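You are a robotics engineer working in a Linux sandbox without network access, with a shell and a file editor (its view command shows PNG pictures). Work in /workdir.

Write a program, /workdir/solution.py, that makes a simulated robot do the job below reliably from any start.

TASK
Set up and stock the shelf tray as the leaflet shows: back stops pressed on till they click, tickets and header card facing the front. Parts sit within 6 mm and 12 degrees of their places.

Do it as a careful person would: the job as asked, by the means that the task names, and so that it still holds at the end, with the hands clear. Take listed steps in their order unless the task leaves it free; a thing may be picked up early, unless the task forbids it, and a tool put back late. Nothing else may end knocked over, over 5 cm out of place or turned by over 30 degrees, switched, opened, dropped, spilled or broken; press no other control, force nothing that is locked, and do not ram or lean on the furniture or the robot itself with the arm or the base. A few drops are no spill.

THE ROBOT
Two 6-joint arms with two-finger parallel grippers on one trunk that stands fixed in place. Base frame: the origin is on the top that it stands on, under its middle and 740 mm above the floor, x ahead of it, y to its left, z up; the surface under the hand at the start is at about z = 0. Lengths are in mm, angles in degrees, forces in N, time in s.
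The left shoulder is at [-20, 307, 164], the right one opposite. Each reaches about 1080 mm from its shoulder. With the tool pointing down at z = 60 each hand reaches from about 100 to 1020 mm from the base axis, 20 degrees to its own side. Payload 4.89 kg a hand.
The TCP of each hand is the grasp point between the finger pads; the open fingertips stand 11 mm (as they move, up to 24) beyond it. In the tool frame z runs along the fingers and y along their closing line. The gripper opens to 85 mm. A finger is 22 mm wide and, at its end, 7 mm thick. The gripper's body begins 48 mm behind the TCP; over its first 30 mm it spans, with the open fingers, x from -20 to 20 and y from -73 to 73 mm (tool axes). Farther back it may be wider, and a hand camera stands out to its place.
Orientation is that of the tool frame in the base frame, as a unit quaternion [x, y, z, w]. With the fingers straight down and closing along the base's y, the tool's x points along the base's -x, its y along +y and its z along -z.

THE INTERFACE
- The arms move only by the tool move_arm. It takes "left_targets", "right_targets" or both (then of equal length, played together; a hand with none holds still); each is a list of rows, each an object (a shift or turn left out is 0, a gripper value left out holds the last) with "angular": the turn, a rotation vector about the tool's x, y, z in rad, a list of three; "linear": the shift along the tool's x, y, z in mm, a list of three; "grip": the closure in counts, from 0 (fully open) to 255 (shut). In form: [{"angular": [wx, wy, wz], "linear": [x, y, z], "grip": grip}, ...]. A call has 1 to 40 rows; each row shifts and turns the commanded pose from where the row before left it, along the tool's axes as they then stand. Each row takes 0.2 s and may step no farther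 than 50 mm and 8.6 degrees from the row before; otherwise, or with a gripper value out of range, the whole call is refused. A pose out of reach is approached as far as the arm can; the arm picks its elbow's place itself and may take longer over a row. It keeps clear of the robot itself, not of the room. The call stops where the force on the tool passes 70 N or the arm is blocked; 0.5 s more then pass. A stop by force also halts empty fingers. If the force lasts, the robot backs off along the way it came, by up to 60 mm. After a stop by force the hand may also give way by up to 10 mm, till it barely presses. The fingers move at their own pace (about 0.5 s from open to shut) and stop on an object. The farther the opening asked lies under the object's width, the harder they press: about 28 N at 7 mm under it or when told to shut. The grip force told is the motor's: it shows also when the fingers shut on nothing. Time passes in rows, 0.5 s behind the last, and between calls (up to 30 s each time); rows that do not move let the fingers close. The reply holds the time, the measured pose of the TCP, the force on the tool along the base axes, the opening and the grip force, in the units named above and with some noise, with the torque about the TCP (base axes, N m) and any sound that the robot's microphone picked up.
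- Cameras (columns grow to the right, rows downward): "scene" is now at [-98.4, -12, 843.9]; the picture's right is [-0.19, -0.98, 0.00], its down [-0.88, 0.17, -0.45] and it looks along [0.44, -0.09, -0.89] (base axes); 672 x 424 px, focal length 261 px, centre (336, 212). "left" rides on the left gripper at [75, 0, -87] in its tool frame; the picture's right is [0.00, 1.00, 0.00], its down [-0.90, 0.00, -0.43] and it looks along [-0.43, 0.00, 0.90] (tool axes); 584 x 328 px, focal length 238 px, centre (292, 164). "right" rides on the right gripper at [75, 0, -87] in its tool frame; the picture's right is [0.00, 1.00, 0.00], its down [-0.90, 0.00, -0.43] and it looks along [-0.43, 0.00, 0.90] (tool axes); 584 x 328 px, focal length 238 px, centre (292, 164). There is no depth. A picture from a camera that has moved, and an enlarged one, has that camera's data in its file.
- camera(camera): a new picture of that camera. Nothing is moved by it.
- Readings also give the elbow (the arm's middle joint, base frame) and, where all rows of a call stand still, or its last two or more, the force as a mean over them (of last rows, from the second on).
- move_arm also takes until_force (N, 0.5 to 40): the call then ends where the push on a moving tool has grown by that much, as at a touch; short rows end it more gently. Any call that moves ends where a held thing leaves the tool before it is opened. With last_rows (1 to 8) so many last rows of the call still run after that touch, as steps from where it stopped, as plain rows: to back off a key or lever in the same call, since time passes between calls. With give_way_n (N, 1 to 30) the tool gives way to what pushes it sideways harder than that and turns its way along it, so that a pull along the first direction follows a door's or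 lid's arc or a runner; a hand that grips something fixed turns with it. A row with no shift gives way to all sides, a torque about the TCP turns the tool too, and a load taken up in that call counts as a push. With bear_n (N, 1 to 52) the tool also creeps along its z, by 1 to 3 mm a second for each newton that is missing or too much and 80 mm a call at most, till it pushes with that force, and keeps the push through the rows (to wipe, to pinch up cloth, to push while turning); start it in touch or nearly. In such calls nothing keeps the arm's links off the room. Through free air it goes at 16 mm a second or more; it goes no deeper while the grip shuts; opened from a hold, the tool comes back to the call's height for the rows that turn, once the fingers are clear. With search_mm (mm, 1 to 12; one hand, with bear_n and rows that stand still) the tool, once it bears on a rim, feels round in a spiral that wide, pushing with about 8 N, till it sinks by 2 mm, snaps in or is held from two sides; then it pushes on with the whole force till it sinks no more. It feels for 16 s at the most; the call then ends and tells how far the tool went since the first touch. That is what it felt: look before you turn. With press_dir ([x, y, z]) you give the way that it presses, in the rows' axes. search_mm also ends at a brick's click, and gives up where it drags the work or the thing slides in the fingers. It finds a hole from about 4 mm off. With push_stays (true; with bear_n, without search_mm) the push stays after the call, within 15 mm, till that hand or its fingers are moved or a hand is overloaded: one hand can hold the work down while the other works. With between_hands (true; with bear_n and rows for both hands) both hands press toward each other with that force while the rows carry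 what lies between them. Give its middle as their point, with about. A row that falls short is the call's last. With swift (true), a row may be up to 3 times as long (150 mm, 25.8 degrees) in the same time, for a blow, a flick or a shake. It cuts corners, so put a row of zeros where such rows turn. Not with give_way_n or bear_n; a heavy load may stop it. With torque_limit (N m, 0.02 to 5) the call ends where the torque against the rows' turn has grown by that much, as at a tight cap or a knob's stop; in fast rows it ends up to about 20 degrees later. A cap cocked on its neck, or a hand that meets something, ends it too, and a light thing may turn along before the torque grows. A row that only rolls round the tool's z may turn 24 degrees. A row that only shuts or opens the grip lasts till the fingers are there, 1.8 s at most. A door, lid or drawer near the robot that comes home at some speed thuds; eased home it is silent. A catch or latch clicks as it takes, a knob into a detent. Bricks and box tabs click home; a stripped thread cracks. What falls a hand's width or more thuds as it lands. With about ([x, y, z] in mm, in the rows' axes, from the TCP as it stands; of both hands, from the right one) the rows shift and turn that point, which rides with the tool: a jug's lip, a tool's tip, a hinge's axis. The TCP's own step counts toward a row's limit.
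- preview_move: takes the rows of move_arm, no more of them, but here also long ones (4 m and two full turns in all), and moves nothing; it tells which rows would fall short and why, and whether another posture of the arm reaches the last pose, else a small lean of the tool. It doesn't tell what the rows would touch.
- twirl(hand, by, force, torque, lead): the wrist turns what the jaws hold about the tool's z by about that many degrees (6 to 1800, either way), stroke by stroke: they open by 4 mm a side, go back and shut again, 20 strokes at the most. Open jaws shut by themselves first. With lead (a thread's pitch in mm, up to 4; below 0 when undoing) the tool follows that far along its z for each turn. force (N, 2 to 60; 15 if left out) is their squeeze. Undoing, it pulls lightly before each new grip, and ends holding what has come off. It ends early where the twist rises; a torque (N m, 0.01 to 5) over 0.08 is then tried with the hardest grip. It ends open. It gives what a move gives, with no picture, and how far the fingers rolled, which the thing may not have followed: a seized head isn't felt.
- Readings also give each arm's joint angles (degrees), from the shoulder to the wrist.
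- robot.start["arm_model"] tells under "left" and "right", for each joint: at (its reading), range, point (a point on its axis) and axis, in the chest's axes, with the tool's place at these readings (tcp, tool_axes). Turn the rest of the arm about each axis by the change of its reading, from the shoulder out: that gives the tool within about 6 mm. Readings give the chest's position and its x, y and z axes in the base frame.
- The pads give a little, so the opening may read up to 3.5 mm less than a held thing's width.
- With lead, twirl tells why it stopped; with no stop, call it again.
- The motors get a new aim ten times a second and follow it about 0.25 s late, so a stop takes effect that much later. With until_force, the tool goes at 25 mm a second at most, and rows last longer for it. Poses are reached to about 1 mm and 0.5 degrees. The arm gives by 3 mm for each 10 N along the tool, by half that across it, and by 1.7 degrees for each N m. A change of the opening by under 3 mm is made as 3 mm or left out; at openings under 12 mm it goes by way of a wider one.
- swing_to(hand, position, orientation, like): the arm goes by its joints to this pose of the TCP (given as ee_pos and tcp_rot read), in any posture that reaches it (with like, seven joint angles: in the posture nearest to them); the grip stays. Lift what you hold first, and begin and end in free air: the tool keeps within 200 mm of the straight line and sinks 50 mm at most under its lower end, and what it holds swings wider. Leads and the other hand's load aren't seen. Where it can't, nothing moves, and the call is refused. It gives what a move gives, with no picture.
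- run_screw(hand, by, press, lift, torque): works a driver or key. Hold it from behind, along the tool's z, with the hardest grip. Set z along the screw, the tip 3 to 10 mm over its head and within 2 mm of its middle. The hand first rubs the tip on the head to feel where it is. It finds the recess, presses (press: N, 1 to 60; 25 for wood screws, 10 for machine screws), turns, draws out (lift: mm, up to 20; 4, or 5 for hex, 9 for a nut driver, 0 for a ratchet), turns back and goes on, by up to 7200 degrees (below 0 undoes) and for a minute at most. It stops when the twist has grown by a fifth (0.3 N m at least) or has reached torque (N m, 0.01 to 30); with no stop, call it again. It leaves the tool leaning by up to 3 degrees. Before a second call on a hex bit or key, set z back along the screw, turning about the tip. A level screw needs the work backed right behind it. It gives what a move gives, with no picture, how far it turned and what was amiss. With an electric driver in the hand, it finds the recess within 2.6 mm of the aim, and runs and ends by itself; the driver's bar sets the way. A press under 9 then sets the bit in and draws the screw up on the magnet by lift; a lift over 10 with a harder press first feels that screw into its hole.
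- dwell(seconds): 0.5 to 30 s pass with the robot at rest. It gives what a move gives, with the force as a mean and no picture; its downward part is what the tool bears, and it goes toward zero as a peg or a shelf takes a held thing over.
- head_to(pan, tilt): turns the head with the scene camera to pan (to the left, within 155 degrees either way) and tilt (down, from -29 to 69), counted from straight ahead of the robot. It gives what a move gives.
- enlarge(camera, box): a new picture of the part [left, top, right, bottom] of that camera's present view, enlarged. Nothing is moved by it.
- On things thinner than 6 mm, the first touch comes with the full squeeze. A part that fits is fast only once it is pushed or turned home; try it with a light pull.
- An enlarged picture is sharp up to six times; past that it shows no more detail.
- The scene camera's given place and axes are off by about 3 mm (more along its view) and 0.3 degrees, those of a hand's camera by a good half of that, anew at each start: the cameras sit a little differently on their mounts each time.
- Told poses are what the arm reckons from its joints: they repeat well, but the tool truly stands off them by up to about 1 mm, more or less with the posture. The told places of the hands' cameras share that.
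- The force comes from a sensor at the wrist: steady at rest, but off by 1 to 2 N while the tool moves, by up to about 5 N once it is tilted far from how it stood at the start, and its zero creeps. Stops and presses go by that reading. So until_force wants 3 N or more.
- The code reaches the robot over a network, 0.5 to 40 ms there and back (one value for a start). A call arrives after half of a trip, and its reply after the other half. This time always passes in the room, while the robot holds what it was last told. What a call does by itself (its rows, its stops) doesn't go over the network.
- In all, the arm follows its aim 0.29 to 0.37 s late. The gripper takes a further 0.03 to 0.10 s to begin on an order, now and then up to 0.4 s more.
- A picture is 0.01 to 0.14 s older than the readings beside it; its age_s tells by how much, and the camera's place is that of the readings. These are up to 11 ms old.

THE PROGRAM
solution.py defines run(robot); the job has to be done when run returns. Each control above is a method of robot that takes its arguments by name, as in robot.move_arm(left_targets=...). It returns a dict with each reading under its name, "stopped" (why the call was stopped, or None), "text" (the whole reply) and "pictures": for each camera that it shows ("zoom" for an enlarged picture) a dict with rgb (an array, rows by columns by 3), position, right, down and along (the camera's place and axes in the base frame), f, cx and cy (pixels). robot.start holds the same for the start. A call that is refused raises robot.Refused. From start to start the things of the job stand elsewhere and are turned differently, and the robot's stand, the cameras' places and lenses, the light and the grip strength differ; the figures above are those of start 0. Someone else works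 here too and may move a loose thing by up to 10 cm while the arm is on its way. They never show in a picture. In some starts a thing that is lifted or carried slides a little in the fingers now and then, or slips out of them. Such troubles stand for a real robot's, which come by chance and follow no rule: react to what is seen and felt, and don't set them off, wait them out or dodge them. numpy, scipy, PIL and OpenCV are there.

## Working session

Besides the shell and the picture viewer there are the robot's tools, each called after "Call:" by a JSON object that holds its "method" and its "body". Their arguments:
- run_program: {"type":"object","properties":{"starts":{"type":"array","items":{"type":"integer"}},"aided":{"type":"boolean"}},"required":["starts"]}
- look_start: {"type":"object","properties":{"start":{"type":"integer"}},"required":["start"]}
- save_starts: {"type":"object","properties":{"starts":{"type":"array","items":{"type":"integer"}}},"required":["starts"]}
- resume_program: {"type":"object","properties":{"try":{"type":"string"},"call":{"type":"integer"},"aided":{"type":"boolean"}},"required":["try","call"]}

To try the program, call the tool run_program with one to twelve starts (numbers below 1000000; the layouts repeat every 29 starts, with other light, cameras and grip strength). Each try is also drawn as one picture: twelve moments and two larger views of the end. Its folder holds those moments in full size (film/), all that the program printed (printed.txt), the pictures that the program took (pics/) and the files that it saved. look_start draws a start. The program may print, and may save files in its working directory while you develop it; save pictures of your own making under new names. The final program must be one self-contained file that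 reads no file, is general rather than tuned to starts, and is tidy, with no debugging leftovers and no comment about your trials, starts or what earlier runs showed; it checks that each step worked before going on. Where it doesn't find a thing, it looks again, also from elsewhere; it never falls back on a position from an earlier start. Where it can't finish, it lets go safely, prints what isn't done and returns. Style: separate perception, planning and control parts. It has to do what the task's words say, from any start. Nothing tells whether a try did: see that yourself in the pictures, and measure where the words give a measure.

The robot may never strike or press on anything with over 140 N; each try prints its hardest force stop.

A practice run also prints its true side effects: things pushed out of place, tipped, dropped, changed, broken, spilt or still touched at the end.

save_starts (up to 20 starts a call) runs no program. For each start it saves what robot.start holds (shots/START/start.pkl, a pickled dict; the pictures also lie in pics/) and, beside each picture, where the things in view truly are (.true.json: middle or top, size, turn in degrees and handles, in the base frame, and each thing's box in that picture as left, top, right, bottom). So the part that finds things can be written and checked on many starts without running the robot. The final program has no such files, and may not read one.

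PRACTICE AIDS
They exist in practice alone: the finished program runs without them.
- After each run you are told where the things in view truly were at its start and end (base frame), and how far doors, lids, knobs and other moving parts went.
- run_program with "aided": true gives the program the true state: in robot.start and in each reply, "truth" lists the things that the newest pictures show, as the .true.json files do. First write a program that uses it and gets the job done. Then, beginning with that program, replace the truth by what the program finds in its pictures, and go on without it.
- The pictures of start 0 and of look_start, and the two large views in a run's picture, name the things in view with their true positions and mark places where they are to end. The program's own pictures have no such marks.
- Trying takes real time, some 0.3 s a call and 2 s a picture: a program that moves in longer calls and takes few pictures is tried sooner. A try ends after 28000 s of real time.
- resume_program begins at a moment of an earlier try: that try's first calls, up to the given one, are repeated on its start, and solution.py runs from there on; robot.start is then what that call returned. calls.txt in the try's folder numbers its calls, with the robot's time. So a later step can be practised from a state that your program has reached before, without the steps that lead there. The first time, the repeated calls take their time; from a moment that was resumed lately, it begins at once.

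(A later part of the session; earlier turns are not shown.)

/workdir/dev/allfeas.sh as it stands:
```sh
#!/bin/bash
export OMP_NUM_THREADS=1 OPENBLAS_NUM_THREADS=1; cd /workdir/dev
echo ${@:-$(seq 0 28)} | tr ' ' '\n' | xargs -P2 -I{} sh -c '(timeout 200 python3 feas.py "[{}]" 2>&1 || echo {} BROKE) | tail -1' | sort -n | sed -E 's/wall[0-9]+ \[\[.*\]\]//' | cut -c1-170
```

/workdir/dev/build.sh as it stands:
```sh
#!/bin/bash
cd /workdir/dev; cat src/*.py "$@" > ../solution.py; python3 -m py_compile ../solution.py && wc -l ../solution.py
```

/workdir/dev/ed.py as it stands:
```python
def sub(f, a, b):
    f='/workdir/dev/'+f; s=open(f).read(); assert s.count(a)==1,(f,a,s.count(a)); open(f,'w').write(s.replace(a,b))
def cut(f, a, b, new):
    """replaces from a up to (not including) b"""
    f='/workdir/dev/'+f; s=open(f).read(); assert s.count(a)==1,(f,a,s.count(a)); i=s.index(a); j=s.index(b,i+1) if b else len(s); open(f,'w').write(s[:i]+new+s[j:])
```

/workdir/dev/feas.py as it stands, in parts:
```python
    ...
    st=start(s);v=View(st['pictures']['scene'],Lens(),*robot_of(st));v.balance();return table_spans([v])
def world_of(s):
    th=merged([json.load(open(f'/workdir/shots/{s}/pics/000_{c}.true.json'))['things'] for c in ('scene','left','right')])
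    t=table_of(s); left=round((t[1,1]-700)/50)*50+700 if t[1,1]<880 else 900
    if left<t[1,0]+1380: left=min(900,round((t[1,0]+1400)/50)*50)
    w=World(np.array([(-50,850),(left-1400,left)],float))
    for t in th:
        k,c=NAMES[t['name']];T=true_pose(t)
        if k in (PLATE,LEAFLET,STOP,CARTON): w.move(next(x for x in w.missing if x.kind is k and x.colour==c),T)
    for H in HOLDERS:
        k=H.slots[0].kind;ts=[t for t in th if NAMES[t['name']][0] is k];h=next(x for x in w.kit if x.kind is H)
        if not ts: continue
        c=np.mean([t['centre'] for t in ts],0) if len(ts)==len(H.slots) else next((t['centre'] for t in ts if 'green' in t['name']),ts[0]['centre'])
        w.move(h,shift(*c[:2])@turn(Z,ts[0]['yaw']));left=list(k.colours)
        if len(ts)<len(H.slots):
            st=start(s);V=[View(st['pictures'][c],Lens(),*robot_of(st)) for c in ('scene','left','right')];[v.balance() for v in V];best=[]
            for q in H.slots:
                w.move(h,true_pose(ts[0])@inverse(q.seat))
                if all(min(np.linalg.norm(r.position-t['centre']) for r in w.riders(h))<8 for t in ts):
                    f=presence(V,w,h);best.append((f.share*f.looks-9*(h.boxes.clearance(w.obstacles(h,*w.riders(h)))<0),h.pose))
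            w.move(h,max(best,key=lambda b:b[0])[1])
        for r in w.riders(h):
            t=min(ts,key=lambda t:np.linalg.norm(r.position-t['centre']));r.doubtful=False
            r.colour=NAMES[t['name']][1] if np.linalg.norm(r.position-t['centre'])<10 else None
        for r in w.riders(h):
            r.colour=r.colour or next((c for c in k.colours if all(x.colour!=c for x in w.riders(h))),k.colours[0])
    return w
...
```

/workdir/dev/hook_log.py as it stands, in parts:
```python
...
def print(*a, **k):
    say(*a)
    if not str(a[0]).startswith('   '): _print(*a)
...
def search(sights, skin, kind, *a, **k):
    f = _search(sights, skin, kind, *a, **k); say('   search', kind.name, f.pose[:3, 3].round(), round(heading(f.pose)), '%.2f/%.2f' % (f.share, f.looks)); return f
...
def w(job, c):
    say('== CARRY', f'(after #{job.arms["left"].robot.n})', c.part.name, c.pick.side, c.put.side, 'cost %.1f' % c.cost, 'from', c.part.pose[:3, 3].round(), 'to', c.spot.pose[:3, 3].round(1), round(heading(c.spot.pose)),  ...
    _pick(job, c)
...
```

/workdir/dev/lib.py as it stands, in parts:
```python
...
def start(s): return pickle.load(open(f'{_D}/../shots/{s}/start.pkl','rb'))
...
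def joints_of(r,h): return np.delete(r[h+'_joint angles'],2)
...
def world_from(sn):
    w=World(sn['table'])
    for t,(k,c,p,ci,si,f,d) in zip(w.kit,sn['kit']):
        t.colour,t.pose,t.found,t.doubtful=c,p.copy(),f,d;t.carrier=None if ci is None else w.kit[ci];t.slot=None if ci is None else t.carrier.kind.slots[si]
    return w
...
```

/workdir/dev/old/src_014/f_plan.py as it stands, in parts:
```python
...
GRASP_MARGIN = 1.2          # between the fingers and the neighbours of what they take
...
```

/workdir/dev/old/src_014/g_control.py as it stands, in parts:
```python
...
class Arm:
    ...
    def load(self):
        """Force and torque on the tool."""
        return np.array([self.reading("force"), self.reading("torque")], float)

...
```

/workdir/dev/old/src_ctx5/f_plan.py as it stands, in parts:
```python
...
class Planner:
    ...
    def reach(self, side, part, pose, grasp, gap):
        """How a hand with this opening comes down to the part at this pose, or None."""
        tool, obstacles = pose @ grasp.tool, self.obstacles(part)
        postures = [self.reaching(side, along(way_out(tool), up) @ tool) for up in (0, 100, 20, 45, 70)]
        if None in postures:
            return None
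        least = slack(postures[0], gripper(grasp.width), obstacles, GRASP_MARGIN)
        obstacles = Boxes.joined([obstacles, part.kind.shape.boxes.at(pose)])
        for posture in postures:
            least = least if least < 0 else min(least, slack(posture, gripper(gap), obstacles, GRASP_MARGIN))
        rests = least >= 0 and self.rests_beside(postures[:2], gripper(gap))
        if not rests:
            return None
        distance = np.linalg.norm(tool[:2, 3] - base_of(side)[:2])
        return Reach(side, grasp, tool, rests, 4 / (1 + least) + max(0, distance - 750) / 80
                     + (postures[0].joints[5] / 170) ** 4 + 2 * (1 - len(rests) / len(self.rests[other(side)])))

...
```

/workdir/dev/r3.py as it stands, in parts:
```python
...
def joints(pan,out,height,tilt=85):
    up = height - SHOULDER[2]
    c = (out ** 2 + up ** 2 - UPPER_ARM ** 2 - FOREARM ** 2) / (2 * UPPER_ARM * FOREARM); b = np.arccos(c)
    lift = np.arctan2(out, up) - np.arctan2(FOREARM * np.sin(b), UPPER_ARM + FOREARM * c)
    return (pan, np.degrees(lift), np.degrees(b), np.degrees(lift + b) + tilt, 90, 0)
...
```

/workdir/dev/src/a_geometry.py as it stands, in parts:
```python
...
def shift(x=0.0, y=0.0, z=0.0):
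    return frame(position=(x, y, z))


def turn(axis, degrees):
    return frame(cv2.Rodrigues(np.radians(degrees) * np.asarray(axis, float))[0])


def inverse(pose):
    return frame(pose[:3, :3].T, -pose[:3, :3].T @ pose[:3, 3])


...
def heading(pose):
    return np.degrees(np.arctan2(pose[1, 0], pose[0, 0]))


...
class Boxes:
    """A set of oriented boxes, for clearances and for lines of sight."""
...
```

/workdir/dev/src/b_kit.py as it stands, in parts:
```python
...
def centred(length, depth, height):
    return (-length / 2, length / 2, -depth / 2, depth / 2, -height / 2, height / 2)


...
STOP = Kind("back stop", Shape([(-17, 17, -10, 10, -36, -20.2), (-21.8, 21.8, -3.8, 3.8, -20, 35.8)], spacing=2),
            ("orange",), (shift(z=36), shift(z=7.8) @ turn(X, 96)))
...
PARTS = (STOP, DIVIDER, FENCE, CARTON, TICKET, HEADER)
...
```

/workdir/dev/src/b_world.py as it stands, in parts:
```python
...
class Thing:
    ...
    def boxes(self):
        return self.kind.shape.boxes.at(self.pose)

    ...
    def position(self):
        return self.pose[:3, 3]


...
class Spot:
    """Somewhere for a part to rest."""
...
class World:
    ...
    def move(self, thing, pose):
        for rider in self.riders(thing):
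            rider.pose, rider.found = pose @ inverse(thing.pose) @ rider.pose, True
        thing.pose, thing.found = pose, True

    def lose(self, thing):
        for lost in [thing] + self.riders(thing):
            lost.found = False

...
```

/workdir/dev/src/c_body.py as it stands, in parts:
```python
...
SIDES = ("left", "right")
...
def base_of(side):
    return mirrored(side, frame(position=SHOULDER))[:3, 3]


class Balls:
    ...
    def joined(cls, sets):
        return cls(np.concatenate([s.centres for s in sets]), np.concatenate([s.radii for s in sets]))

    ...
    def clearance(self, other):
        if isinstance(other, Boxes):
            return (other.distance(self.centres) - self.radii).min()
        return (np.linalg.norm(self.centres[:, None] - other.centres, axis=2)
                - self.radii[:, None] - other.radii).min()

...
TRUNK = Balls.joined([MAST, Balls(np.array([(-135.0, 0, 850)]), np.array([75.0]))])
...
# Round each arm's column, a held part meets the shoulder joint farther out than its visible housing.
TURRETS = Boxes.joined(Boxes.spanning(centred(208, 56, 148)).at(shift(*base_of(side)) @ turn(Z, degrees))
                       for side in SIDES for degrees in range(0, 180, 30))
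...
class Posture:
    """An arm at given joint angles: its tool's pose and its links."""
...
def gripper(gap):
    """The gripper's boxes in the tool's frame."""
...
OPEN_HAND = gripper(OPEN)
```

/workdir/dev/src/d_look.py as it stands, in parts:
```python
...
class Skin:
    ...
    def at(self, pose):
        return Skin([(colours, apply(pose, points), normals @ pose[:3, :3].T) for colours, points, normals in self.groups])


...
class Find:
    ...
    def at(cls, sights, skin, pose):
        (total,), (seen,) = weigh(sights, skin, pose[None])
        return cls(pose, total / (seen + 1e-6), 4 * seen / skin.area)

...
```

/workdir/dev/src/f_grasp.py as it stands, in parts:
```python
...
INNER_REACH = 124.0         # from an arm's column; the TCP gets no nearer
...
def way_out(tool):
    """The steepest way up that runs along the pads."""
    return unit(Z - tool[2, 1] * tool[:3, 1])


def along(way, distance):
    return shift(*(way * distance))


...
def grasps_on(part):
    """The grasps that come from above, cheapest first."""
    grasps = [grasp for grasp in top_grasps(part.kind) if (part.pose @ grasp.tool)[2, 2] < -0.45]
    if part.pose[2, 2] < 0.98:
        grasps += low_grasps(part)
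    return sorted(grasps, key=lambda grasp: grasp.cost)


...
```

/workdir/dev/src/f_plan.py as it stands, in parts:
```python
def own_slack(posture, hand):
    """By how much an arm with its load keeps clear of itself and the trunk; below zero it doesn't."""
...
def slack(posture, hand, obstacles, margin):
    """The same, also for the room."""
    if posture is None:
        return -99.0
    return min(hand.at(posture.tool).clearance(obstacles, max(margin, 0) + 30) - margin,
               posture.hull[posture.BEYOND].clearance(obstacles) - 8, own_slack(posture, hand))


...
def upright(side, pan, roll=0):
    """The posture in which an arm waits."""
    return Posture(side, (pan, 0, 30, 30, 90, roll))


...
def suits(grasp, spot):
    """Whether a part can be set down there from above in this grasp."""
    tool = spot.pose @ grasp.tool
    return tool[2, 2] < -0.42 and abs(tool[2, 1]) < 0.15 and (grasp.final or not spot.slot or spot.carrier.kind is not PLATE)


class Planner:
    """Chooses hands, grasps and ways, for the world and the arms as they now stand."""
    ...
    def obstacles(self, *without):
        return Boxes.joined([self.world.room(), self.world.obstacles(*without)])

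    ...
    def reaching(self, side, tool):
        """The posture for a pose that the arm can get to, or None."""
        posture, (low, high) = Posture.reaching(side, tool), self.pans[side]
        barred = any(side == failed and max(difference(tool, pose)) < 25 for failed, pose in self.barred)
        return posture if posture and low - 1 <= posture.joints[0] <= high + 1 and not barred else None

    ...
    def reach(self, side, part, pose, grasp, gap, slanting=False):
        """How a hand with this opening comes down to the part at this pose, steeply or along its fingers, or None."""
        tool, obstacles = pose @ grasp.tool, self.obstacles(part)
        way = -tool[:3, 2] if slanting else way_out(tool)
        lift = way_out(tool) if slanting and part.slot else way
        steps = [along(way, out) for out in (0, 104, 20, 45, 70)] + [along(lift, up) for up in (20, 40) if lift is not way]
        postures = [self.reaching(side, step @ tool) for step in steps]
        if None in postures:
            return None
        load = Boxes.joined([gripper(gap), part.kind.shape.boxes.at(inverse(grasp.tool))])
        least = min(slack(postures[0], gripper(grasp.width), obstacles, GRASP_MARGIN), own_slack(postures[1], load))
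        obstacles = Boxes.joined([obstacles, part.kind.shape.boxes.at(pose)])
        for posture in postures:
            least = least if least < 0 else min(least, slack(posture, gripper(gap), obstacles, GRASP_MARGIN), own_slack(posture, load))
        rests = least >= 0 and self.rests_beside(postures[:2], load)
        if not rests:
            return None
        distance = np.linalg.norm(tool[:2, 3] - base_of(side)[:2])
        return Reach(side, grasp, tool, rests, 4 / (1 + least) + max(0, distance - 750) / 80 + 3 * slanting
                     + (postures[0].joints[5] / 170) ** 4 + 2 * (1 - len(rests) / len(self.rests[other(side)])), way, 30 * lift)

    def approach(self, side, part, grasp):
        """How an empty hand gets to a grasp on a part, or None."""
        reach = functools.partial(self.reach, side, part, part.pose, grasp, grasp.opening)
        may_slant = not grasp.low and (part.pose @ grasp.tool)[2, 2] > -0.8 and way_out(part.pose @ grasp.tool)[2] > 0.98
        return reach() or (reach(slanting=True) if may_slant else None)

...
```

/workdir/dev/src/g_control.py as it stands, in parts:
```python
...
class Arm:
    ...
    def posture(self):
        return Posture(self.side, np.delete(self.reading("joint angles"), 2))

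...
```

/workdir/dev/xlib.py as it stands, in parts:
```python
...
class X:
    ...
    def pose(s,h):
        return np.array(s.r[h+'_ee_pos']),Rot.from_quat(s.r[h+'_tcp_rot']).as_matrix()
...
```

```bash
cd /workdir/dev; cat hook_log.py; cat src/b_world.py
```

```text
# ---------------------------------------------------------------- dev logging
import pickle, sys, traceback, re
LOG, EVENTS = [], []
def _tag(depth=2):
    f = sys._getframe(depth); tag = []
    while f and len(tag) < 7:
        if f.f_code.co_name not in ('play', 'do_step', 'run', 'call', '<module>', '<listcomp>', '<lambda>', 'w', '<genexpr>', 'follow', 'go'): tag.append(f.f_code.co_name)
        if f.f_code.co_name == 'run': break
        f = f.f_back
    return '<'.join(tag)
class Spy:
    def __init__(s, robot):
        s._r, s.start, s.Refused, s.n, s.truth, s.state = robot, robot.start, robot.Refused, 0, robot.start.get('truth'), dict(robot.start)
    def __getattr__(s, name):
        def call(**kw):
            r = getattr(s._r, name)(**kw); s.n += 1; tag = _tag()
            if 'truth' in r: s.truth = r['truth']
            if 'left_ee_pos' in r: s.state = {k: v for k, v in r.items() if k not in ('pictures', 'truth')}
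            e = dict(n=s.n, name=name, tag=tag, state=s.state, truth=r.get('truth'), kw={k: v for k, v in kw.items() if not k.endswith('targets')}, side=next((k[:-8] for k in kw if k.endswith('targets')), kw.get('camera')))
            if r.get('pictures'):
                e['pic'] = {k: v for k, v in list(r['pictures'].values())[0].items() if k != 'rgb'}; e['world'] = snap()
            LOG.append(e)
            if name == 'move_arm':
                h = e['side']; extra = ' '.join(l for l in r['text'].split('\n') if not l.startswith(('t:', 'left', 'right', 'chest', 'head', 'stopped')))
                st = re.sub(r'stopped in row (\d+).*changed by as much.*', r'TOUCH\1', r['stopped'] or '')
                say(f"#{s.n} t{r['t']:.0f} {h[0]} {tag} {r[h+'_ee_pos']} F{r[h+'_force']} T{r[h+'_torque']} g{r[h+'_finger_gap']}/{r[h+'_grasp_force']}", st[:110], extra[:250])
            return r
        return call
LINES = []
_print = print
def say(*a): LINES.append(' '.join(map(str, a)))
def print(*a, **k):
    say(*a)
    if not str(a[0]).startswith('   '): _print(*a)
def snap():
    w = JOB.world if JOB else None
    if w is None: return None
    ks = w.kit
    return dict(table=w.table, kit=[(t.kind.name, t.colour, t.pose.copy(), ks.index(t.carrier) if t.carrier else None, t.carrier.kind.slots.index(t.slot) if t.carrier else None, t.found, t.doubtful) for t in ks],
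                holds={h: (ks.index(a.hold.part), a.hold.pose.copy()) for h, a in JOB.arms.items() if a.hold}, lenses={k: (l.trust, l.error, l.gains, l.table_seen) for k, l in JOB.cameras.lenses.items()})
_refine, _presence, _search, _calibrate = refine, presence, search, calibrate
def refine(views, world, thing, reach):
    f = _refine(views, world, thing, reach); t = _tag()
    if 'orient' not in t: say('   fit', t, thing.name, f.pose[:3, 3].round(1), round(heading(f.pose), 2), 'moved', (inverse(thing.pose) @ f.pose)[:2, 3].round(1), round(heading(inverse(thing.pose) @ f.pose), 1), 'sup %.2f' % f.support, f.count, f.doubt.round(2))
    return f
def presence(views, world, thing):
    f = _presence(views, world, thing); say('   presence', _tag(), thing.name, '%.2f/%.2f' % (f.share, f.looks)); return f
def search(sights, skin, kind, *a, **k):
    f = _search(sights, skin, kind, *a, **k); say('   search', kind.name, f.pose[:3, 3].round(), round(heading(f.pose)), '%.2f/%.2f' % (f.share, f.looks)); return f
def calibrate(views, *a):
    r = _calibrate(views, *a); say('   calibrated', len(views), r and (r[0].round(2), r[1][:3, 3].round(1), round(heading(r[1]), 2))); return r
_touch, _fit_fallen, _orient = Job.touch, fit_fallen, orient_by_print
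def touch(job, arm, pose, above, force):
    r = _touch(job, arm, pose, above, force); d = inverse(pose) @ arm.tool @ arm.hold.pose; say('   short %.1f' % r, d[:2, 3].round(1), np.degrees(rotation_vector(d)).round(1)); return r
Job.touch = touch
def fit_fallen(views, world, part, pose):
    sp, sup = _fit_fallen(views, world, part, pose); say('   fallen', part.name, len(views), sp.pose[:3, 3].round(1), 'up', sp.pose[:3, 2].round(2), 'head', round(heading(sp.pose)), sp.carrier and sp.carrier.name, 'sup %.2f' % sup); return sp, sup
def orient_by_print(views, world, part):
    r = _orient(views, world, part); say('   print', part.name, len(views), 'votes', r, 'head', round(heading(part.pose)), 'up %.2f' % part.pose[2, 2]); return r
_pick = Job.carry_out
def w(job, c):
    say('== CARRY', f'(after #{job.arms["left"].robot.n})', c.part.name, c.pick.side, c.put.side, 'cost %.1f' % c.cost, 'from', c.part.pose[:3, 3].round(), 'to', c.spot.pose[:3, 3].round(1), round(heading(c.spot.pose)), c.spot.carrier and c.spot.carrier.name, 'grasp', c.pick.grasp.tool[:3, 3].round(), c.pick.grasp.tool[:3, 2].round(2), c.pick.grasp.width)
    _pick(job, c)
Job.carry_out = w
JOB = None
def run(robot):
    global JOB
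    JOB = Job(Spy(robot))
    try: globals().get('MAIN', Job.run)(JOB)
    except Exception: say(traceback.format_exc()); _print(traceback.format_exc()[-400:])
    finally:
        open('trace.txt', 'w').write('\n'.join(LINES) + '\n')
        pickle.dump(dict(log=LOG, end=snap(), start={k: v for k, v in robot.start.items() if k != 'pictures'}), open('log.pkl', 'wb'))


@dataclass(eq=False)
class Thing:
    kind: Kind
    colour: str
    pose: np.ndarray = field(default_factory=frame)
    carrier: "Thing" = None                 # the plate or holder that it sits in
    slot: Slot = None
    found: bool = False                     # whether its pose is known
    doubtful: bool = False                  # whether it has to be looked at before it goes into the tray
    hold: "Hold" = None                     # while it is in a hand

    @property
    def name(self):
        return f"{self.colour} {self.kind.name}" if len(self.kind.colours) > 1 else self.kind.name

    @property
    def boxes(self):
        return self.kind.shape.boxes.at(self.pose)

    @property
    def position(self):
        return self.pose[:3, 3]


@dataclass
class Spot:
    """Somewhere for a part to rest."""
    pose: np.ndarray
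    carrier: Thing = None
    slot: Slot = None


def whole_kit():
    """All that belongs on the table, what is easiest to find first."""
    kit = [Thing(kind, colour) for kind in (LEAFLET, STOCK_BOX, STOCK_BOX, PLATE, HOLDERS[0], CARTON, *HOLDERS[1:],
                                            STOP, STOP, STOP) for colour in kind.colours]
    return kit + [Thing(slot.kind, None, slot.seat, holder, slot, doubtful=slot.kind.has_front)
                  for holder in kit if holder.kind in HOLDERS for slot in holder.kind.slots]


class World:
    """What is known about the things on the table."""

    def __init__(self, table):
        self.table = table                  # its spans in x and y
        self.kit = whole_kit()
        self.plate = next(thing for thing in self.kit if thing.kind is PLATE)

    @property
    def things(self):
        return [thing for thing in self.kit if thing.found]

    @property
    def missing(self):
        return [thing for thing in self.kit if not (thing.found or thing.carrier or thing.hold)]

    @property
    def loose_parts(self):
        return [thing for thing in self.kit if thing.kind in PARTS and (thing.found or thing.hold) and not self.in_place(thing)]

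    def in_place(self, part):
        """Whether a part sits in the tray as the leaflet shows."""
        if part.carrier is not self.plate or part.colour != part.slot.colour or part.doubtful:
            return False
        offsets = [difference(seat, part.pose) for seat in self.seats(part.slot)]
        return any(distance < 4 and degrees < 7 for distance, degrees in offsets)

    def seats(self, slot):
        """The right poses for a part in a slot of the plate."""
        return [self.plate.pose @ slot.seat @ flip for flip in FLIPS[:1 if slot.kind.has_front else 2]]

    def open_slots(self, slots):
        return [slot for slot in slots if not any(part.slot is slot and self.in_place(part) for part in self.kit)]

    def riders(self, carrier):
        return [thing for thing in self.kit if thing.carrier is carrier]

    def sitting_in(self, slot):
        return next((thing for thing in self.kit if thing.slot is slot), None)

    def move(self, thing, pose):
        for rider in self.riders(thing):
            rider.pose, rider.found = pose @ inverse(thing.pose) @ rider.pose, True
        thing.pose, thing.found = pose, True

    def lose(self, thing):
        for lost in [thing] + self.riders(thing):
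            lost.found = False

    def obstacles(self, *without):
        return Boxes.joined([MAST_FOOT] + [thing.boxes for thing in self.things if thing not in without])

    def room(self):
        """The table's top, and the walls that may stand behind it and to its left."""
        (_, far), (_, left) = self.table
        return Boxes.spanning((-2000, 2000, -2000, 2000, -100, 0), (-2000, 2000, left + 35, 2000, 0, 2000),
                              (far - 8, 2000, -2000, 2000, 0, 2000))
```

```bash
cd /workdir; python3 - <<'E'
import glob,os,re
L={}
for d in sorted(glob.glob('runs/*_start*')):
    n=int(re.search(r'start(\d+)',d).group(1))
    if os.path.exists(d+'/log.pkl') and os.path.exists(d+'/printed.txt'):
        t=open(d+'/printed.txt').read()
        L.setdefault(n%29,[]).append(os.path.basename(d).replace('_start',':')+('+' if 'set up and stocked' in t else '-'))
for k in range(29): print(k,' '.join(L.get(k,[])[-5:]))
E
grep -n "slipped" -B3 -A12 runs/036_start149/trace.txt | tail -17 | cut -c1-170
```

```text
0 024:0- 025:0- 028:0+ 033:87+ 035:116+
1 019:30- 020:1+ 021:1- 030:59+ 036:146+
2 014:2- 020:2+ 030:60+ 036:147+
3 014:3- 017:3- 024:3+ 033:90+ 035:119+
4 020:4+ 030:62+ 036:149+
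5 014:5- 018:5- 024:5+ 033:92+
6 019:35- 020:6+ 030:64+ 036:151+
7 021:7- 024:7+ 033:94+
8 014:8- 026:8- 028:8+ 032:8+ 036:153+
9 019:38- 021:9- 030:67+ 036:154-
10 014:10- 028:10- 032:10- 033:97+
11 021:11+ 030:69+ 036:156+
12 022:12- 023:12- 027:12- 028:12+ 033:99+
13 020:13- 021:13+ 022:13- 031:71+ 036:158+
14 015:14- 016:14- 031:72+ 036:159-
15 028:15- 032:15+
16 024:16+ 033:103- 035:103- 036:103+
17 014:17- 017:17- 031:75+
18 031:76+
19 019:48- 031:77+
20 031:78+
21 019:50- 032:79+
22 011:22- 012:22- 018:22- 020:22+ 032:80+
23 033:110+
24 019:53- 032:82+
25 032:83+
26 014:26- 032:84- 033:84+
27 024:27- 028:27+ 033:114- 035:114+ 035:143+
28 032:86+ 035:144+
--
462-#364 t966 r set_gap<take_hold<grip<pick<carry_out [492.1, -210.5, 133.8] F[0.2, -0.6, 1.3] T[0.06, 0.01, 0.02] g4.0/28.6  
463-#365 t967 r move_by<pick<carry_out [492.2, -210.3, 164.0] F[0.3, -0.4, -0.5] T[0.06, 0.02, -0.01] g4.0/28.6  
464-#366 t969 r travel<put<carry_out [494.0, -193.0, 244.9] F[-0.1, -0.7, 0.6] T[0.12, -0.02, 0.0] g0.0/26.3 stopped in row 7 (right hand): the held thing left the tool; 
465:Setback: the header card slipped out of the fingers.
466-#367 t972 r travel<look_from<look_at<look_round<find_again<prepare [530.0, -254.8, 220.9] F[-0.1, 0.0, 0.6] T[0.01, -0.01, -0.01] g85.2/0.0  
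467-#369 t977 r travel<look_from<look_at<look_round<find_again<prepare [422.1, -193.0, 219.7] F[1.1, -0.9, 0.3] T[0.14, 0.15, -0.02] g85.2/0.1  
468-#371 t982 r travel<look_from<look_at<look_round<find_again<prepare [530.0, -131.3, 220.1] F[-0.7, -0.5, 0.0] T[0.08, -0.11, 0.0] g85.2/0.1  
469-   fit measure<measure_round<find_again<prepare header card holder [ 492.  -210.3    0. ] 66.85 moved [0.2 0.5] -0.2 sup 0.32 809 [0.42 0.25 0.2 ]
470-   search header card [708. -92.   2.] 9 0.76/0.54
471-#374 t987 r travel<look_from<look_at<pin_down<find_again<prepare [491.6, -181.2, 169.6] F[0.4, -0.3, 0.8] T[0.06, 0.05, 0.0] g85.2/0.1  
472-#376 t992 r travel<look_from<look_at<pin_down<find_again<prepare [491.9, -263.9, 169.6] F[0.6, 0.2, 0.0] T[-0.02, 0.08, -0.01] g85.2/0.2  
473-#378 t996 r travel<look_from<look_at<pin_down<find_again<prepare [560.4, -238.7, 170.2] F[-0.2, -0.2, 0.4] T[0.05, -0.04, -0.01] g85.2/0.1  
474-   fallen header card 3 [ 515.6 -221.9   94. ] up [ 0.39 -0.17  0.91] head -113 None sup 0.52
475-#380 t1005 r travel<look_from<look_at<read_print<prepare [332.4, -143.9, 298.1] F[1.0, -0.5, 0.2] T[0.09, 0.14, 0.0] g85.2/0.1  
476-   fit measure<read_print<prepare header card [ 516.1 -222.3   94. ] -113.23 moved [0.2 0.6] -0.1 sup 0.63 163 [0.2  0.24 0.23]
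477-   print header card 1 votes 3 head -113 up 0.91
```

```bash
cd /workdir/dev; python3 - <<'E'
from lib import *
import re
W={}
for d in sorted(glob.glob('../runs/03*_start*')):
    n=int(re.search(r'start(\d+)',d).group(1))
    try: R=pickle.load(open(d+'/log.pkl','rb'))
    except Exception as e: continue
    sn=next((e['world'] for e in R['log'] if e.get('world') and 'carry_out' in e['tag'] or e.get('world') and 'draw_tray' in e['tag']),None)
    if sn: W[n%29]=(sn,{h:joints_of(R['start'],h) for h in SIDES})
print(sorted(W), [k for k in W if sum(not t[5] for t in W[k][0]['kit'] if t[0]!='stock box')])
pickle.dump(W,open('worlds.pkl','wb'))
E
python3 - <<'E'
s=open('/workdir/dev/feas.py').read()
s=s.replace("def world_of(s):\n","""def world_of(s):
    sn,_=pickle.load(open('/workdir/dev/worlds.pkl','rb'))[s];w=world_from(sn);rng=np.random.default_rng(int(os.environ.get('JIT',0)))
    for t in w.kit:
        t.doubtful=False
        if os.environ.get('JIT') and t.found and not t.carrier: w.move(t,shift(*rng.normal(0,0.7,2))@t.pose@turn(Z,rng.normal(0,0.5)*(t.pose[2,2]>0.99)))
    return w
def world_by_truth(s):
""")
open('/workdir/dev/feas.py','w').write(s)
E
./allfeas.sh 14
```

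```text
[0, 1, 2, 3, 4, 5, 6, 7, 8, 9, 10, 11, 12, 13, 14, 15, 16, 17, 18, 19, 20, 21, 22, 23, 24, 25, 26, 27, 28] []
14  l2l13>l2FAIL(back stop@[157. 504.]) l3l3l3l2 r1 l2l3r3 l4l4l4 l1 28s
```

```bash
cd /workdir/dev; grep "== CARRY" ../runs/031_start72/trace.txt | head -6 | cut -c1-200; grep -n "== CARRY.*from \[15" -A12 ../runs/031_start72/trace.txt | cut -c1-170 | head -16; cat > t14.py <<'E'
from feas import *
s=14
w=world_of(s);st=start(s);now={h:upright(h,Posture(h,joints_of(st,h)).joints[0]) for h in SIDES}
p=min((t for t in w.things if t.kind is STOP),key=lambda t:np.linalg.norm(t.position[:2]-(159,506)))
print(p.position,heading(p.pose),p.pose[:3,2].round(2))
for q in w.things:
    if q.kind is STOP and q is not p: w.lose(q)
P=Planner(w,now);print(P.pans)
for g in grasps_on(p):
    tool=p.pose@g.tool
    r=np.linalg.norm(tool[:2,3]-base_of('left')[:2])
    if g.opening<g.width+10: continue
    po=Posture.reaching('left',tool)
    a=P.approach('left',p,g)
    if a: print(g.tool[:3,2].round(2),tool[:3,2].round(2),g.width,tool[:3,3].round(),round(r),po and po.joints.round(),bool(a),suits(g,Spot(shift(z=36))))
E
python3 t14.py | head -30
```

```text
== CARRY (after #53) back stop left left cost 2.1 from [337. 492.  36.] to [328.5 175.1  47.9] 90 plate grasp [ 0.  0. 32.] [ 0.  0. -1.] 8.0
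== CARRY (after #68) back stop left left cost 12.4 from [266. 503.   8.] to [420. 560.  36.] 60 None grasp [ 0. 19. -4.] [ 0.   -0.78 -0.63] 43.6
== CARRY (after #81) back stop left left cost 2.3 from [420. 560.  36.] to [328.4 100.   47.9] 90 plate grasp [ 0.  0. 32.] [ 0.  0. -1.] 8.0
== CARRY (after #95) back stop left right cost 19.0 from [160. 506.   8.] to [328.5  26.   47.9] 90 plate grasp [ 0. 17. -9.] [ 0.   -0.63  0.78] 43.6
== CARRY (after #118) divider left left cost 2.8 from [261. 294.  36.] to [336.5 212.2  39.5] 180 plate grasp [-14.   0.  28.] [ 0.  0. -1.] 4.0
== CARRY (after #133) divider left left cost 2.8 from [266. 328.  36.] to [336.4 137.   39.5] -180 plate grasp [-14.   0.  28.] [ 0.  0. -1.] 4.0
[157.19160007 504.38879119   7.8       ] -66.85081342203482 [-0.91 -0.39 -0.1 ]
{'left': [np.float64(-169.4), np.float64(169.6)], 'right': [np.float64(-169.3), np.float64(169.7)]}
```

```bash
cd /workdir/dev; grep -n "== CARRY (after #95)" -A26 ../runs/031_start72/trace.txt | grep "#" | cut -c1-130 | head -14; cat > t14.py <<'E'
from feas import *
s=14
w=world_of(s);st=start(s);now={h:upright(h,Posture(h,joints_of(st,h)).joints[0]) for h in SIDES}
p=min((t for t in w.things if t.kind is STOP),key=lambda t:np.linalg.norm(t.position[:2]-(159,506)))
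for q in w.things:
    if q.kind is STOP and q is not p: w.lose(q)
P=Planner(w,now);ob=P.obstacles(p)
def parts(posture,hand):
    links, root, hand = posture.links, posture.hull[posture.ROOT], hand.at(posture.tool)
    load = hand[len(OPEN_HAND):]
    return np.round([root.clearance(links[posture.WRIST]) - 8, root.clearance(hand) - 7, links[posture.FOREARM].clearance(hand) - 15,
               TRUNK.clearance(hand) - 18, TRUNK.clearance(posture.hull) - 11, load.clearance(TURRETS) - 3,
               np.linalg.norm((posture.tool[:3, 3] - base_of(posture.side))[:2]) - INNER_REACH, hand[:len(OPEN_HAND)].clearance(ob)-1,posture.hull[posture.BEYOND].clearance(ob)-8]).astype(int)
out=[]
for g in grasps_on(p):
    tool=p.pose@g.tool
    if g.opening<g.width+10: continue
    load = Boxes.joined([gripper(g.opening), p.kind.shape.boxes.at(inverse(g.tool))])
    for name,way in (('up',way_out(tool)),('sl',-tool[:3,2])):
        po=[P.reaching('left',along(way,d)@tool) for d in (0,20,45,70,104)]
        if None in po: continue
        m=np.array([parts(q,load) for q in po]);m[0,7]=0
        out.append((m.min(),name,g.low,g.tool[:3,3].round(),g.tool[:3,2].round(2),m.min(0),m.argmin(0)))
for o in sorted(out,key=lambda o:-o[0])[:10]: print(*o)
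E
python3 t14.py
```

```text
110:== CARRY (after #95) back stop left right cost 19.0 from [160. 506.   8.] to [328.5  26.   47.9] 90 plate grasp [ 0. 17. -9.] 
111-#96 t315 l travel<pick<carry_out [165.6, 507.9, 115.3] F[0.1, 1.6, 1.6] T[-0.06, -0.13, 0.25] g56.9/0.0  
115-#99 t320 l feel<grip<pick<carry_out [166.4, 509.2, 35.6] F[0.0, 1.8, 1.1] T[-0.09, -0.08, 0.28] g56.9/0.0  
116-#100 t322 l feel<grip<pick<carry_out [166.4, 509.1, 21.8] F[0.1, 1.7, 1.6] T[-0.1, -0.09, 0.24] g56.9/0.1  
117-#101 t323 l grip<pick<carry_out [166.3, 509.2, 26.0] F[0.1, 1.8, 1.2] T[-0.1, -0.09, 0.24] g56.9/0.1  
118-#102 t324 l set_gap<take_hold<grip<pick<carry_out [166.3, 509.2, 26.2] F[0.4, 1.9, 1.0] T[-0.12, 0.0, 0.25] g43.9/16.6  
119-#103 t326 l move_by<pick<carry_out [166.4, 509.1, 56.3] F[-0.3, 1.8, 0.5] T[-0.11, -0.08, 0.26] g43.9/16.0  
120-#104 t331 l travel<hand_over<carry_out [380.5, 165.2, 314.3] F[3.0, 2.6, -1.1] T[-0.19, 0.24, -0.33] g43.9/17.2  
121-#105 t335 r travel<hand_over<carry_out [379.1, 8.7, 352.4] F[-1.9, -0.8, -1.7] T[0.22, -0.2, -0.21] g21.1/0.1  
122-#106 t341 r feel<hand_over<carry_out [379.9, 121.7, 311.7] F[-2.7, -1.0, -1.6] T[0.21, -0.23, -0.34] g21.1/0.1  
123-#107 t342 r set_gap<take_hold<hand_over<carry_out [379.8, 121.9, 311.5] F[-2.3, -0.4, -1.8] T[0.14, -0.26, -0.09] g7.9/43.2  
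124-#108 t343 l set_gap<let_go<hand_over<carry_out [380.6, 165.0, 314.1] F[2.7, 2.5, -0.7] T[-0.18, 0.24, -0.3] g49.2/0.1  
125-#109 t345 l hand_over<carry_out [380.3, 278.4, 354.6] F[2.6, 2.1, -0.4] T[-0.1, 0.24, -0.26] g49.2/0.2  
126-#110 t349 l travel<put<carry_out [363.6, 534.5, 686.9] F[-0.1, 0.0, 0.5] T[0.0, 0.0, 0.01] g49.2/0.1  
0 sl True [ 0. 16. -9.] [ 0.   -0.63  0.78] [ 59  11 135 461 271  33  12   0  53] [0 0 4 0 4 3 0 0 0]
0 sl True [ 0. 16. -9.] [ 0.   -0.63  0.78] [ 59  11  98 461 271  33  12   0  53] [0 0 4 0 4 3 0 0 0]
0 sl True [  0.  19. -10.] [ 0.   -0.86  0.52] [  1   9 146 453 124  17  13   0  48] [0 0 4 0 4 3 0 0 0]
0 sl True [  0.  19. -10.] [ 0.   -0.86  0.52] [  1   9 110 453 124  17  13   0  48] [0 0 4 0 4 3 0 0 0]
0 sl True [ 0. 17. -9.] [ 0.   -0.63  0.78] [ 60  11 134 461 271  33  12   0  53] [0 0 4 0 4 3 0 0 0]
0 sl True [ 0. 17. -9.] [ 0.   -0.63  0.78] [ 60  11  98 461 271  33  12   0  53] [0 0 4 0 4 3 0 0 0]
0 sl True [  0.  12. -15.] [ 0.   -0.41  0.91] [106  11  91 462 261  37  17   0  52] [0 0 4 0 4 0 0 0 0]
0 sl True [  0.  14. -15.] [ 0.   -0.41  0.91] [106  11  90 462 261  37  17   0  52] [0 0 4 0 4 0 0 0 0]
0 sl True [  0.  16. -19.] [ 0.   -0.86  0.52] [  6  11 148 460 136  17  22   0  49] [0 0 4 0 4 3 0 0 0]
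0 sl True [  0.  16. -19.] [ 0.   -0.86  0.52] [  6  11 112 460 136  17  22   0  49] [0 0 4 0 4 3 0 0 0]
```

```bash
cd /workdir/dev; python3 - <<'E'
from ed import *
sub('src/f_plan.py',"may_slant = not grasp.low and (part.pose","may_slant = (part.pose")
E
JIT=1 ./allfeas.sh
```

```text
0  r2r2l12>r2 r3r3r3r2 l8 r6>r5>r3l3l4 l21>l6l12>l6l17>l5 l8+ 36s
1  l12>l2lH18l12>l2 l3r3l3l2 l2 r2l2r3 l4l4l4 r2 26s
2  l2l2r3 l3l3r3r2 l1 r2r3r3 l5l6l7 r2 17s
3  l2l2rH17 r3r3r3r2 l2 l16>l15>r2l2l4 r3r3r3 r2 19s
4  l2lH16l12>l2 l3l3l3l2 r1 r2r2l4 l2r2l4 r3 21s
5  l2l5l12>l2 l3r4r4r5 l2 r2r2r3 l3l4l4 r2 20s
6  l2l2l12>l2 r4r4r4r4 r2 r7>l2r3l3 r3r4r4 r2 19s
7  l2l2l2 r3r3r3r2 r2 r2r2r3 l5l8r10>r2 r2 18s
8  l2l2r16>l2 l8l3l3l2 l2 l2l2r2 l3l3l3 l2 27s
9  r2r3l12>l2 l3l3l3r2 l1 r2r2l2 l6l6l7 r2 25s
10  l12>l2l12>l2l22>l12>l2 l4l2l12l10 l2 l9>l2l3r2 r3r4l5 r2 41s
11  l2r4l16>l2 l3l2l3l2 r2 r11>r2r2l2 l3l3l4 r2 23s
12  r2r2r2 r3r3r3r2 r2 r8>r2r2r3 r4r5r5 r2 12s
13  l2lH16l12>l2 l5l3l5l3 l2 l2r3l3 l2r2l3 l2 19s
14  l2l12>l2lH22 l3l3l3l2 r1 l2l3r4 l4l4l4 l1 22s
15  l2l4l12>l2 l3l3l3l2 l2 l11>l2l3r3 l5r5l5 r2 21s
16  l2r3l20>l2 l3l2l3l2 r2 l2r2r3 r4l5r5 r2 23s
17  l2r3lH18 l3l3l3l2 r2 r2r3FAIL(purple carton@[ 185. -371.]) l4l4r4 r2 23s
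18  l2l2l13>l2 l3l3l3l2 l1 r2l2l2 r2l4l8 r2 27s
19  l2l5l12>l2 l3l4l4l3 l2 r2l2l3 r4r4r4 l2 26s
20  l2l12>l2l12>l2 l3l3l3l2 l2 r2r2r3 r3r3r3 l2 27s
21  l2l2l12>l2 l3l3l3l2 l2 l2l3r3 r2l2l3 l2 17s
22  l2l12>l2l12>l2 l3l2r4r3 r2 r2r3r3 l4r4l5 r3 26s
23  l11>l2rH22lH16 l3l2l3l2 l2 r2l3r3 l3l3l4 r2 35s
24  l2l2l12>l2 r3l3l3l2 r2 r2l2r3 l3l4l4 r2 23s
25  r2r3lH16 l3r3r3r2 l2 r2r2r3 l4r12>r3l10>r3 r2 26s
26  l2lH17l13>l3 l3l3l3l4 l2 l10>l3r3r3 l3l3r5 l2 29s
27  pullr[30.  0.] l2l2l12>l2 l3l2l3l2 r2 r8>r2r2r2 r3l4l9>l3 r2 29s
28  l2l12>l2l12>l2 r7r3r3l2 l2 r8>r2r2r2 r3l5l5 r2 24s
```

```bash
cd /workdir/dev; grep -n "== CARRY.*purple carton" -A12 ../runs/031_start75/trace.txt | grep "#" | cut -c1-190 | head -12; cat > t17.py <<'E'
from feas import *
s=int(sys.argv[1]);xy=eval(sys.argv[2]);side=sys.argv[3]
w=world_of(s);st=start(s);now={h:upright(h,Posture(h,joints_of(st,h)).joints[0]) for h in SIDES}
p=min((t for t in w.things if t.kind in PARTS),key=lambda t:np.linalg.norm(t.position[:2]-xy))
print(p.name,p.position.round(),round(heading(p.pose)))
for q in w.things:
    if q.kind is p.kind and q is not p: w.lose(q)
P=Planner(w,now);ob=P.obstacles(p);print({h:np.round(P.pans[h]) for h in SIDES})
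def parts(posture,hand):
    links, root, hand = posture.links, posture.hull[posture.ROOT], hand.at(posture.tool)
    load = hand[len(OPEN_HAND):]
    return np.round([root.clearance(links[posture.WRIST]) - 8, root.clearance(hand) - 7, links[posture.FOREARM].clearance(hand) - 15,
               TRUNK.clearance(hand) - 18, TRUNK.clearance(posture.hull) - 11, load.clearance(TURRETS) - 3,
               np.linalg.norm((posture.tool[:3, 3] - base_of(posture.side))[:2]) - INNER_REACH, hand[:len(OPEN_HAND)].clearance(ob)-1,posture.hull[posture.BEYOND].clearance(ob)-8],1)
out=[]
for g in grasps_on(p):
    tool=p.pose@g.tool
    if g.opening<g.width+10: continue
    load = Boxes.joined([gripper(g.opening), p.kind.shape.boxes.at(inverse(g.tool))])
    for name,way in (('up',way_out(tool)),('sl',-tool[:3,2])):
        po=[P.reaching(side,along(way,d)@tool) for d in (0,20,45,70,104)]
        if None in po: continue
        m=np.array([parts(q,load) for q in po])
        out.append((m.min(),name,g.low,g.tool[:3,3].round(),g.tool[:3,2].round(2),m.min(0).tolist(),m.argmin(0)))
for o in sorted(out,key=lambda o:-o[0])[:10]: print(*o)
E
JIT=1 python3 t17.py 17 185,-371 right
```

```text
231:== CARRY (after #197) purple carton right right cost 11.7 from [ 185. -371.   44.] to [ 535. -560.   44.] -60 None grasp [ 0.  7. 40.] [ 0.   -0.64 -0.77] 58.0
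232-#198 t576 r travel<pick<carry_out [186.1, -364.4, 174.0] F[-0.9, 0.8, -0.3] T[-0.19, -0.07, 0.07] g71.0/0.1  
236-#201 t580 r feel<grip<pick<carry_out [187.4, -364.3, 85.0] F[-1.2, 1.3, -1.4] T[-0.34, -0.1, 0.11] g71.0/0.1  
237-#202 t582 r set_gap<take_hold<grip<pick<carry_out [187.3, -364.2, 85.1] F[-1.2, 1.8, -1.2] T[-0.4, -0.11, 0.11] g57.3/10.6  
238-#203 t584 r move_by<pick<carry_out [186.6, -364.2, 114.7] F[-1.0, 0.9, -2.0] T[-0.32, -0.06, 0.09] g57.3/11.2  
239-#204 t588 r travel<put<carry_out [541.7, -556.1, 188.1] F[0.6, 0.0, -2.5] T[-0.16, 0.23, -0.04] g57.3/10.7  
240-#205 t593 r feel<touch<touch<lower<put<carry_out [541.9, -555.8, 97.7] F[0.6, -0.2, -2.0] T[-0.1, 0.17, -0.04] g57.3/11.2  
241-#206 t597 r feel<touch<touch<lower<put<carry_out [540.8, -556.6, 85.5] F[-0.8, -0.8, -0.9] T[-0.12, 0.1, -0.02] g57.3/11.3 TOUCH16 
243-#207 t598 r set_gap<let_go<put<carry_out [540.8, -556.6, 85.5] F[-0.7, -0.7, -1.9] T[-0.04, 0.08, -0.02] g63.6/0.1  
260:== CARRY (after #220) purple carton right right cost 2.4 from [ 535. -560.   44.] to [ 344.  -100.9   56. ] -88 plate grasp [ 0.  0. 52.] [ 0.  0. -1.] 42.0
261-#221 t636 r travel<pick<carry_out [533.4, -561.1, 187.0] F[0.0, 0.5, -0.3] T[-0.13, 0.0, 0.04] g55.0/0.1  
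264-#224 t641 r feel<grip<pick<carry_out [534.0, -560.0, 95.8] F[0.0, 1.3, -0.3] T[-0.22, -0.02, 0.02] g55.0/0.1  
purple carton [ 185. -371.   44.] -6
{'left': array([-169.,  170.]), 'right': array([-33., 170.])}
-1.0 sl False [ 9.  0. 42.] [-0.64  0.   -0.77] [81.7, 11.5, 101.9, 341.6, 139.9, -1.0, 18.2, 39.0, 104.5] [0 1 4 0 0 0 0 0 0]
-1.0 sl False [ 9.  0. 42.] [-0.64  0.   -0.77] [81.7, 11.5, 134.0, 341.6, 139.9, -1.0, 18.2, 39.0, 104.5] [0 1 4 0 0 0 0 0 0]
-1.0 sl False [-5.  0. 42.] [-0.64  0.   -0.77] [66.7, 0.6, 100.3, 332.7, 124.7, -1.0, 5.7, 39.0, 103.9] [0 0 4 0 0 0 0 0 0]
-1.0 sl False [-5.  0. 42.] [-0.64  0.   -0.77] [66.7, 3.0, 132.7, 332.7, 124.7, -1.0, 5.7, 39.0, 103.9] [0 0 4 0 0 0 0 0 0]
-1.0 sl False [23.  0. 42.] [-0.64  0.   -0.77] [96.7, 13.0, 103.4, 350.2, 154.5, -1.0, 31.0, 39.0, 96.5] [0 1 4 0 0 0 0 0 0]
-1.0 sl False [23.  0. 42.] [-0.64  0.   -0.77] [96.7, 13.0, 135.1, 350.2, 154.5, -1.0, 31.0, 39.0, 96.5] [0 1 4 0 0 0 0 0 0]
-2.7 sl False [ 0.  7. 40.] [ 0.   -0.64 -0.77] [35.6, 10.6, 119.4, 229.3, 184.5, -2.7, 13.5, 39.0, 102.8] [0 0 4 4 0 1 0 0 0]
-2.7 sl False [ 0.  7. 40.] [ 0.   -0.64 -0.77] [35.6, 10.6, 80.9, 239.3, 184.5, -2.7, 13.5, 39.0, 102.8] [0 0 4 4 0 1 0 0 0]
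-2.7 sl False [ 0. 15. 40.] [ 0.   -0.64 -0.77] [42.3, 17.0, 120.1, 225.6, 186.2, -2.7, 17.6, 39.0, 103.3] [0 0 4 4 0 1 0 0 0]
-2.7 sl False [ 0. 15. 40.] [ 0.   -0.64 -0.77] [42.3, 17.0, 81.4, 234.0, 186.2, -2.7, 17.6, 39.0, 103.3] [0 0 4 4 0 1 0 0 0]
```

```bash
cd /workdir/dev; python3 - <<'E'
from ed import *
sub('src/c_body.py',"centred(208, 56, 148)","centred(208, 56, 143)")
E
JIT=1 python3 t17.py 17 185,-371 right | head -5; for j in 1 2 3 4; do JIT=$j ./allfeas.sh 17 16; done
```

```text
purple carton [ 185. -371.   44.] -6
{'left': array([-169.,  170.]), 'right': array([-33., 170.])}
-0.2 sl False [ 9.  0. 42.] [-0.64  0.   -0.77] [81.7, 11.5, 101.9, 341.6, 139.9, -0.2, 18.2, 39.0, 104.5] [0 1 4 0 0 1 0 0 0]
-0.2 sl False [ 9.  0. 42.] [-0.64  0.   -0.77] [81.7, 11.5, 134.0, 341.6, 139.9, -0.2, 18.2, 39.0, 104.5] [0 1 4 0 0 1 0 0 0]
-0.2 sl False [-5.  0. 42.] [-0.64  0.   -0.77] [66.7, 0.6, 100.3, 332.7, 124.7, -0.2, 5.7, 39.0, 103.9] [0 0 4 0 0 1 0 0 0]
16  l2r3l20>l2 l3l2l3l2 r2 l2r2r3 r4l5r5 r2 22s
17  l2r3lH18 l3l3l3l2 r2 r2r3FAIL(purple carton@[ 185. -371.]) l4l4r4 r2 20s
16  l2r3l21>l2 l3l3l3l2 r2 l2r2r3 r4l5r5 r2 17s
17  l2r3lH18 l3l3l3l2 r2 r2r3FAIL(purple carton@[ 184. -371.]) l4l4r4 r2 19s
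16  l2r3l22>l2 l3l3l3l2 r1 l2r2r3 r4l5r5 r2 25s
17  l2r5lH18 l3l3l3l2 r2 r2r3FAIL(purple carton@[ 184. -371.]) l4l4r4 r2 25s
16  l2r3l21>l2 l3l3l3l2 r2 l2r2r3 l4l5r5 r2 22s
17  l2r3lH18 l3l3l3l2 r2 r15>r2r3r3 l4l4r5 r2 26s
```

```bash
cd /workdir/dev; python3 - <<'E'
from ed import *
sub('src/c_body.py',"centred(208, 56, 143)","centred(208, 56, 148)")
sub('src/f_plan.py',"""        steps = [along(way, out) for out in (0, 104, 20, 45, 70)] + [along(lift, up) for up in (20, 40) if lift is not way]
""","""        steps = [along(way, out) for out in (0, 104, 20, 45, 70)] + [along(lift, 40)] * (lift is not way)
""")
sub('src/f_plan.py',"""        least = min(slack(postures[0], gripper(grasp.width), obstacles, GRASP_MARGIN), own_slack(postures[1], load))
""","""        least = min(slack(postures[0], gripper(grasp.width), obstacles, GRASP_MARGIN),
                    *(own_slack(posture, load) for posture in [postures[1]] + postures[3:]))
""")
sub('src/f_plan.py',"""min(least, slack(posture, gripper(gap), obstacles, GRASP_MARGIN), own_slack(posture, load))""","""min(least, slack(posture, gripper(gap), obstacles, GRASP_MARGIN))""")
E
JIT=2 ./allfeas.sh | grep -E "FAIL|X|!|BROKE|^1[467]"
```

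```text
14  l2l13>l2lH22 l3l3l3l2 r1 l2l3r4 l4l4l4 l1 27s
16  l2r3l21>l2 l3l3l3l2 r2 l2r2r3 r4l5r5 r2 19s
17  l2r3lH18 l3l3l3l2 r2 r14>r2r3r3 l4l4r4 r2 18s
```

```bash
cd /workdir/dev; ./build.sh hook_log.py
```

```text
2560 ../solution.py
```

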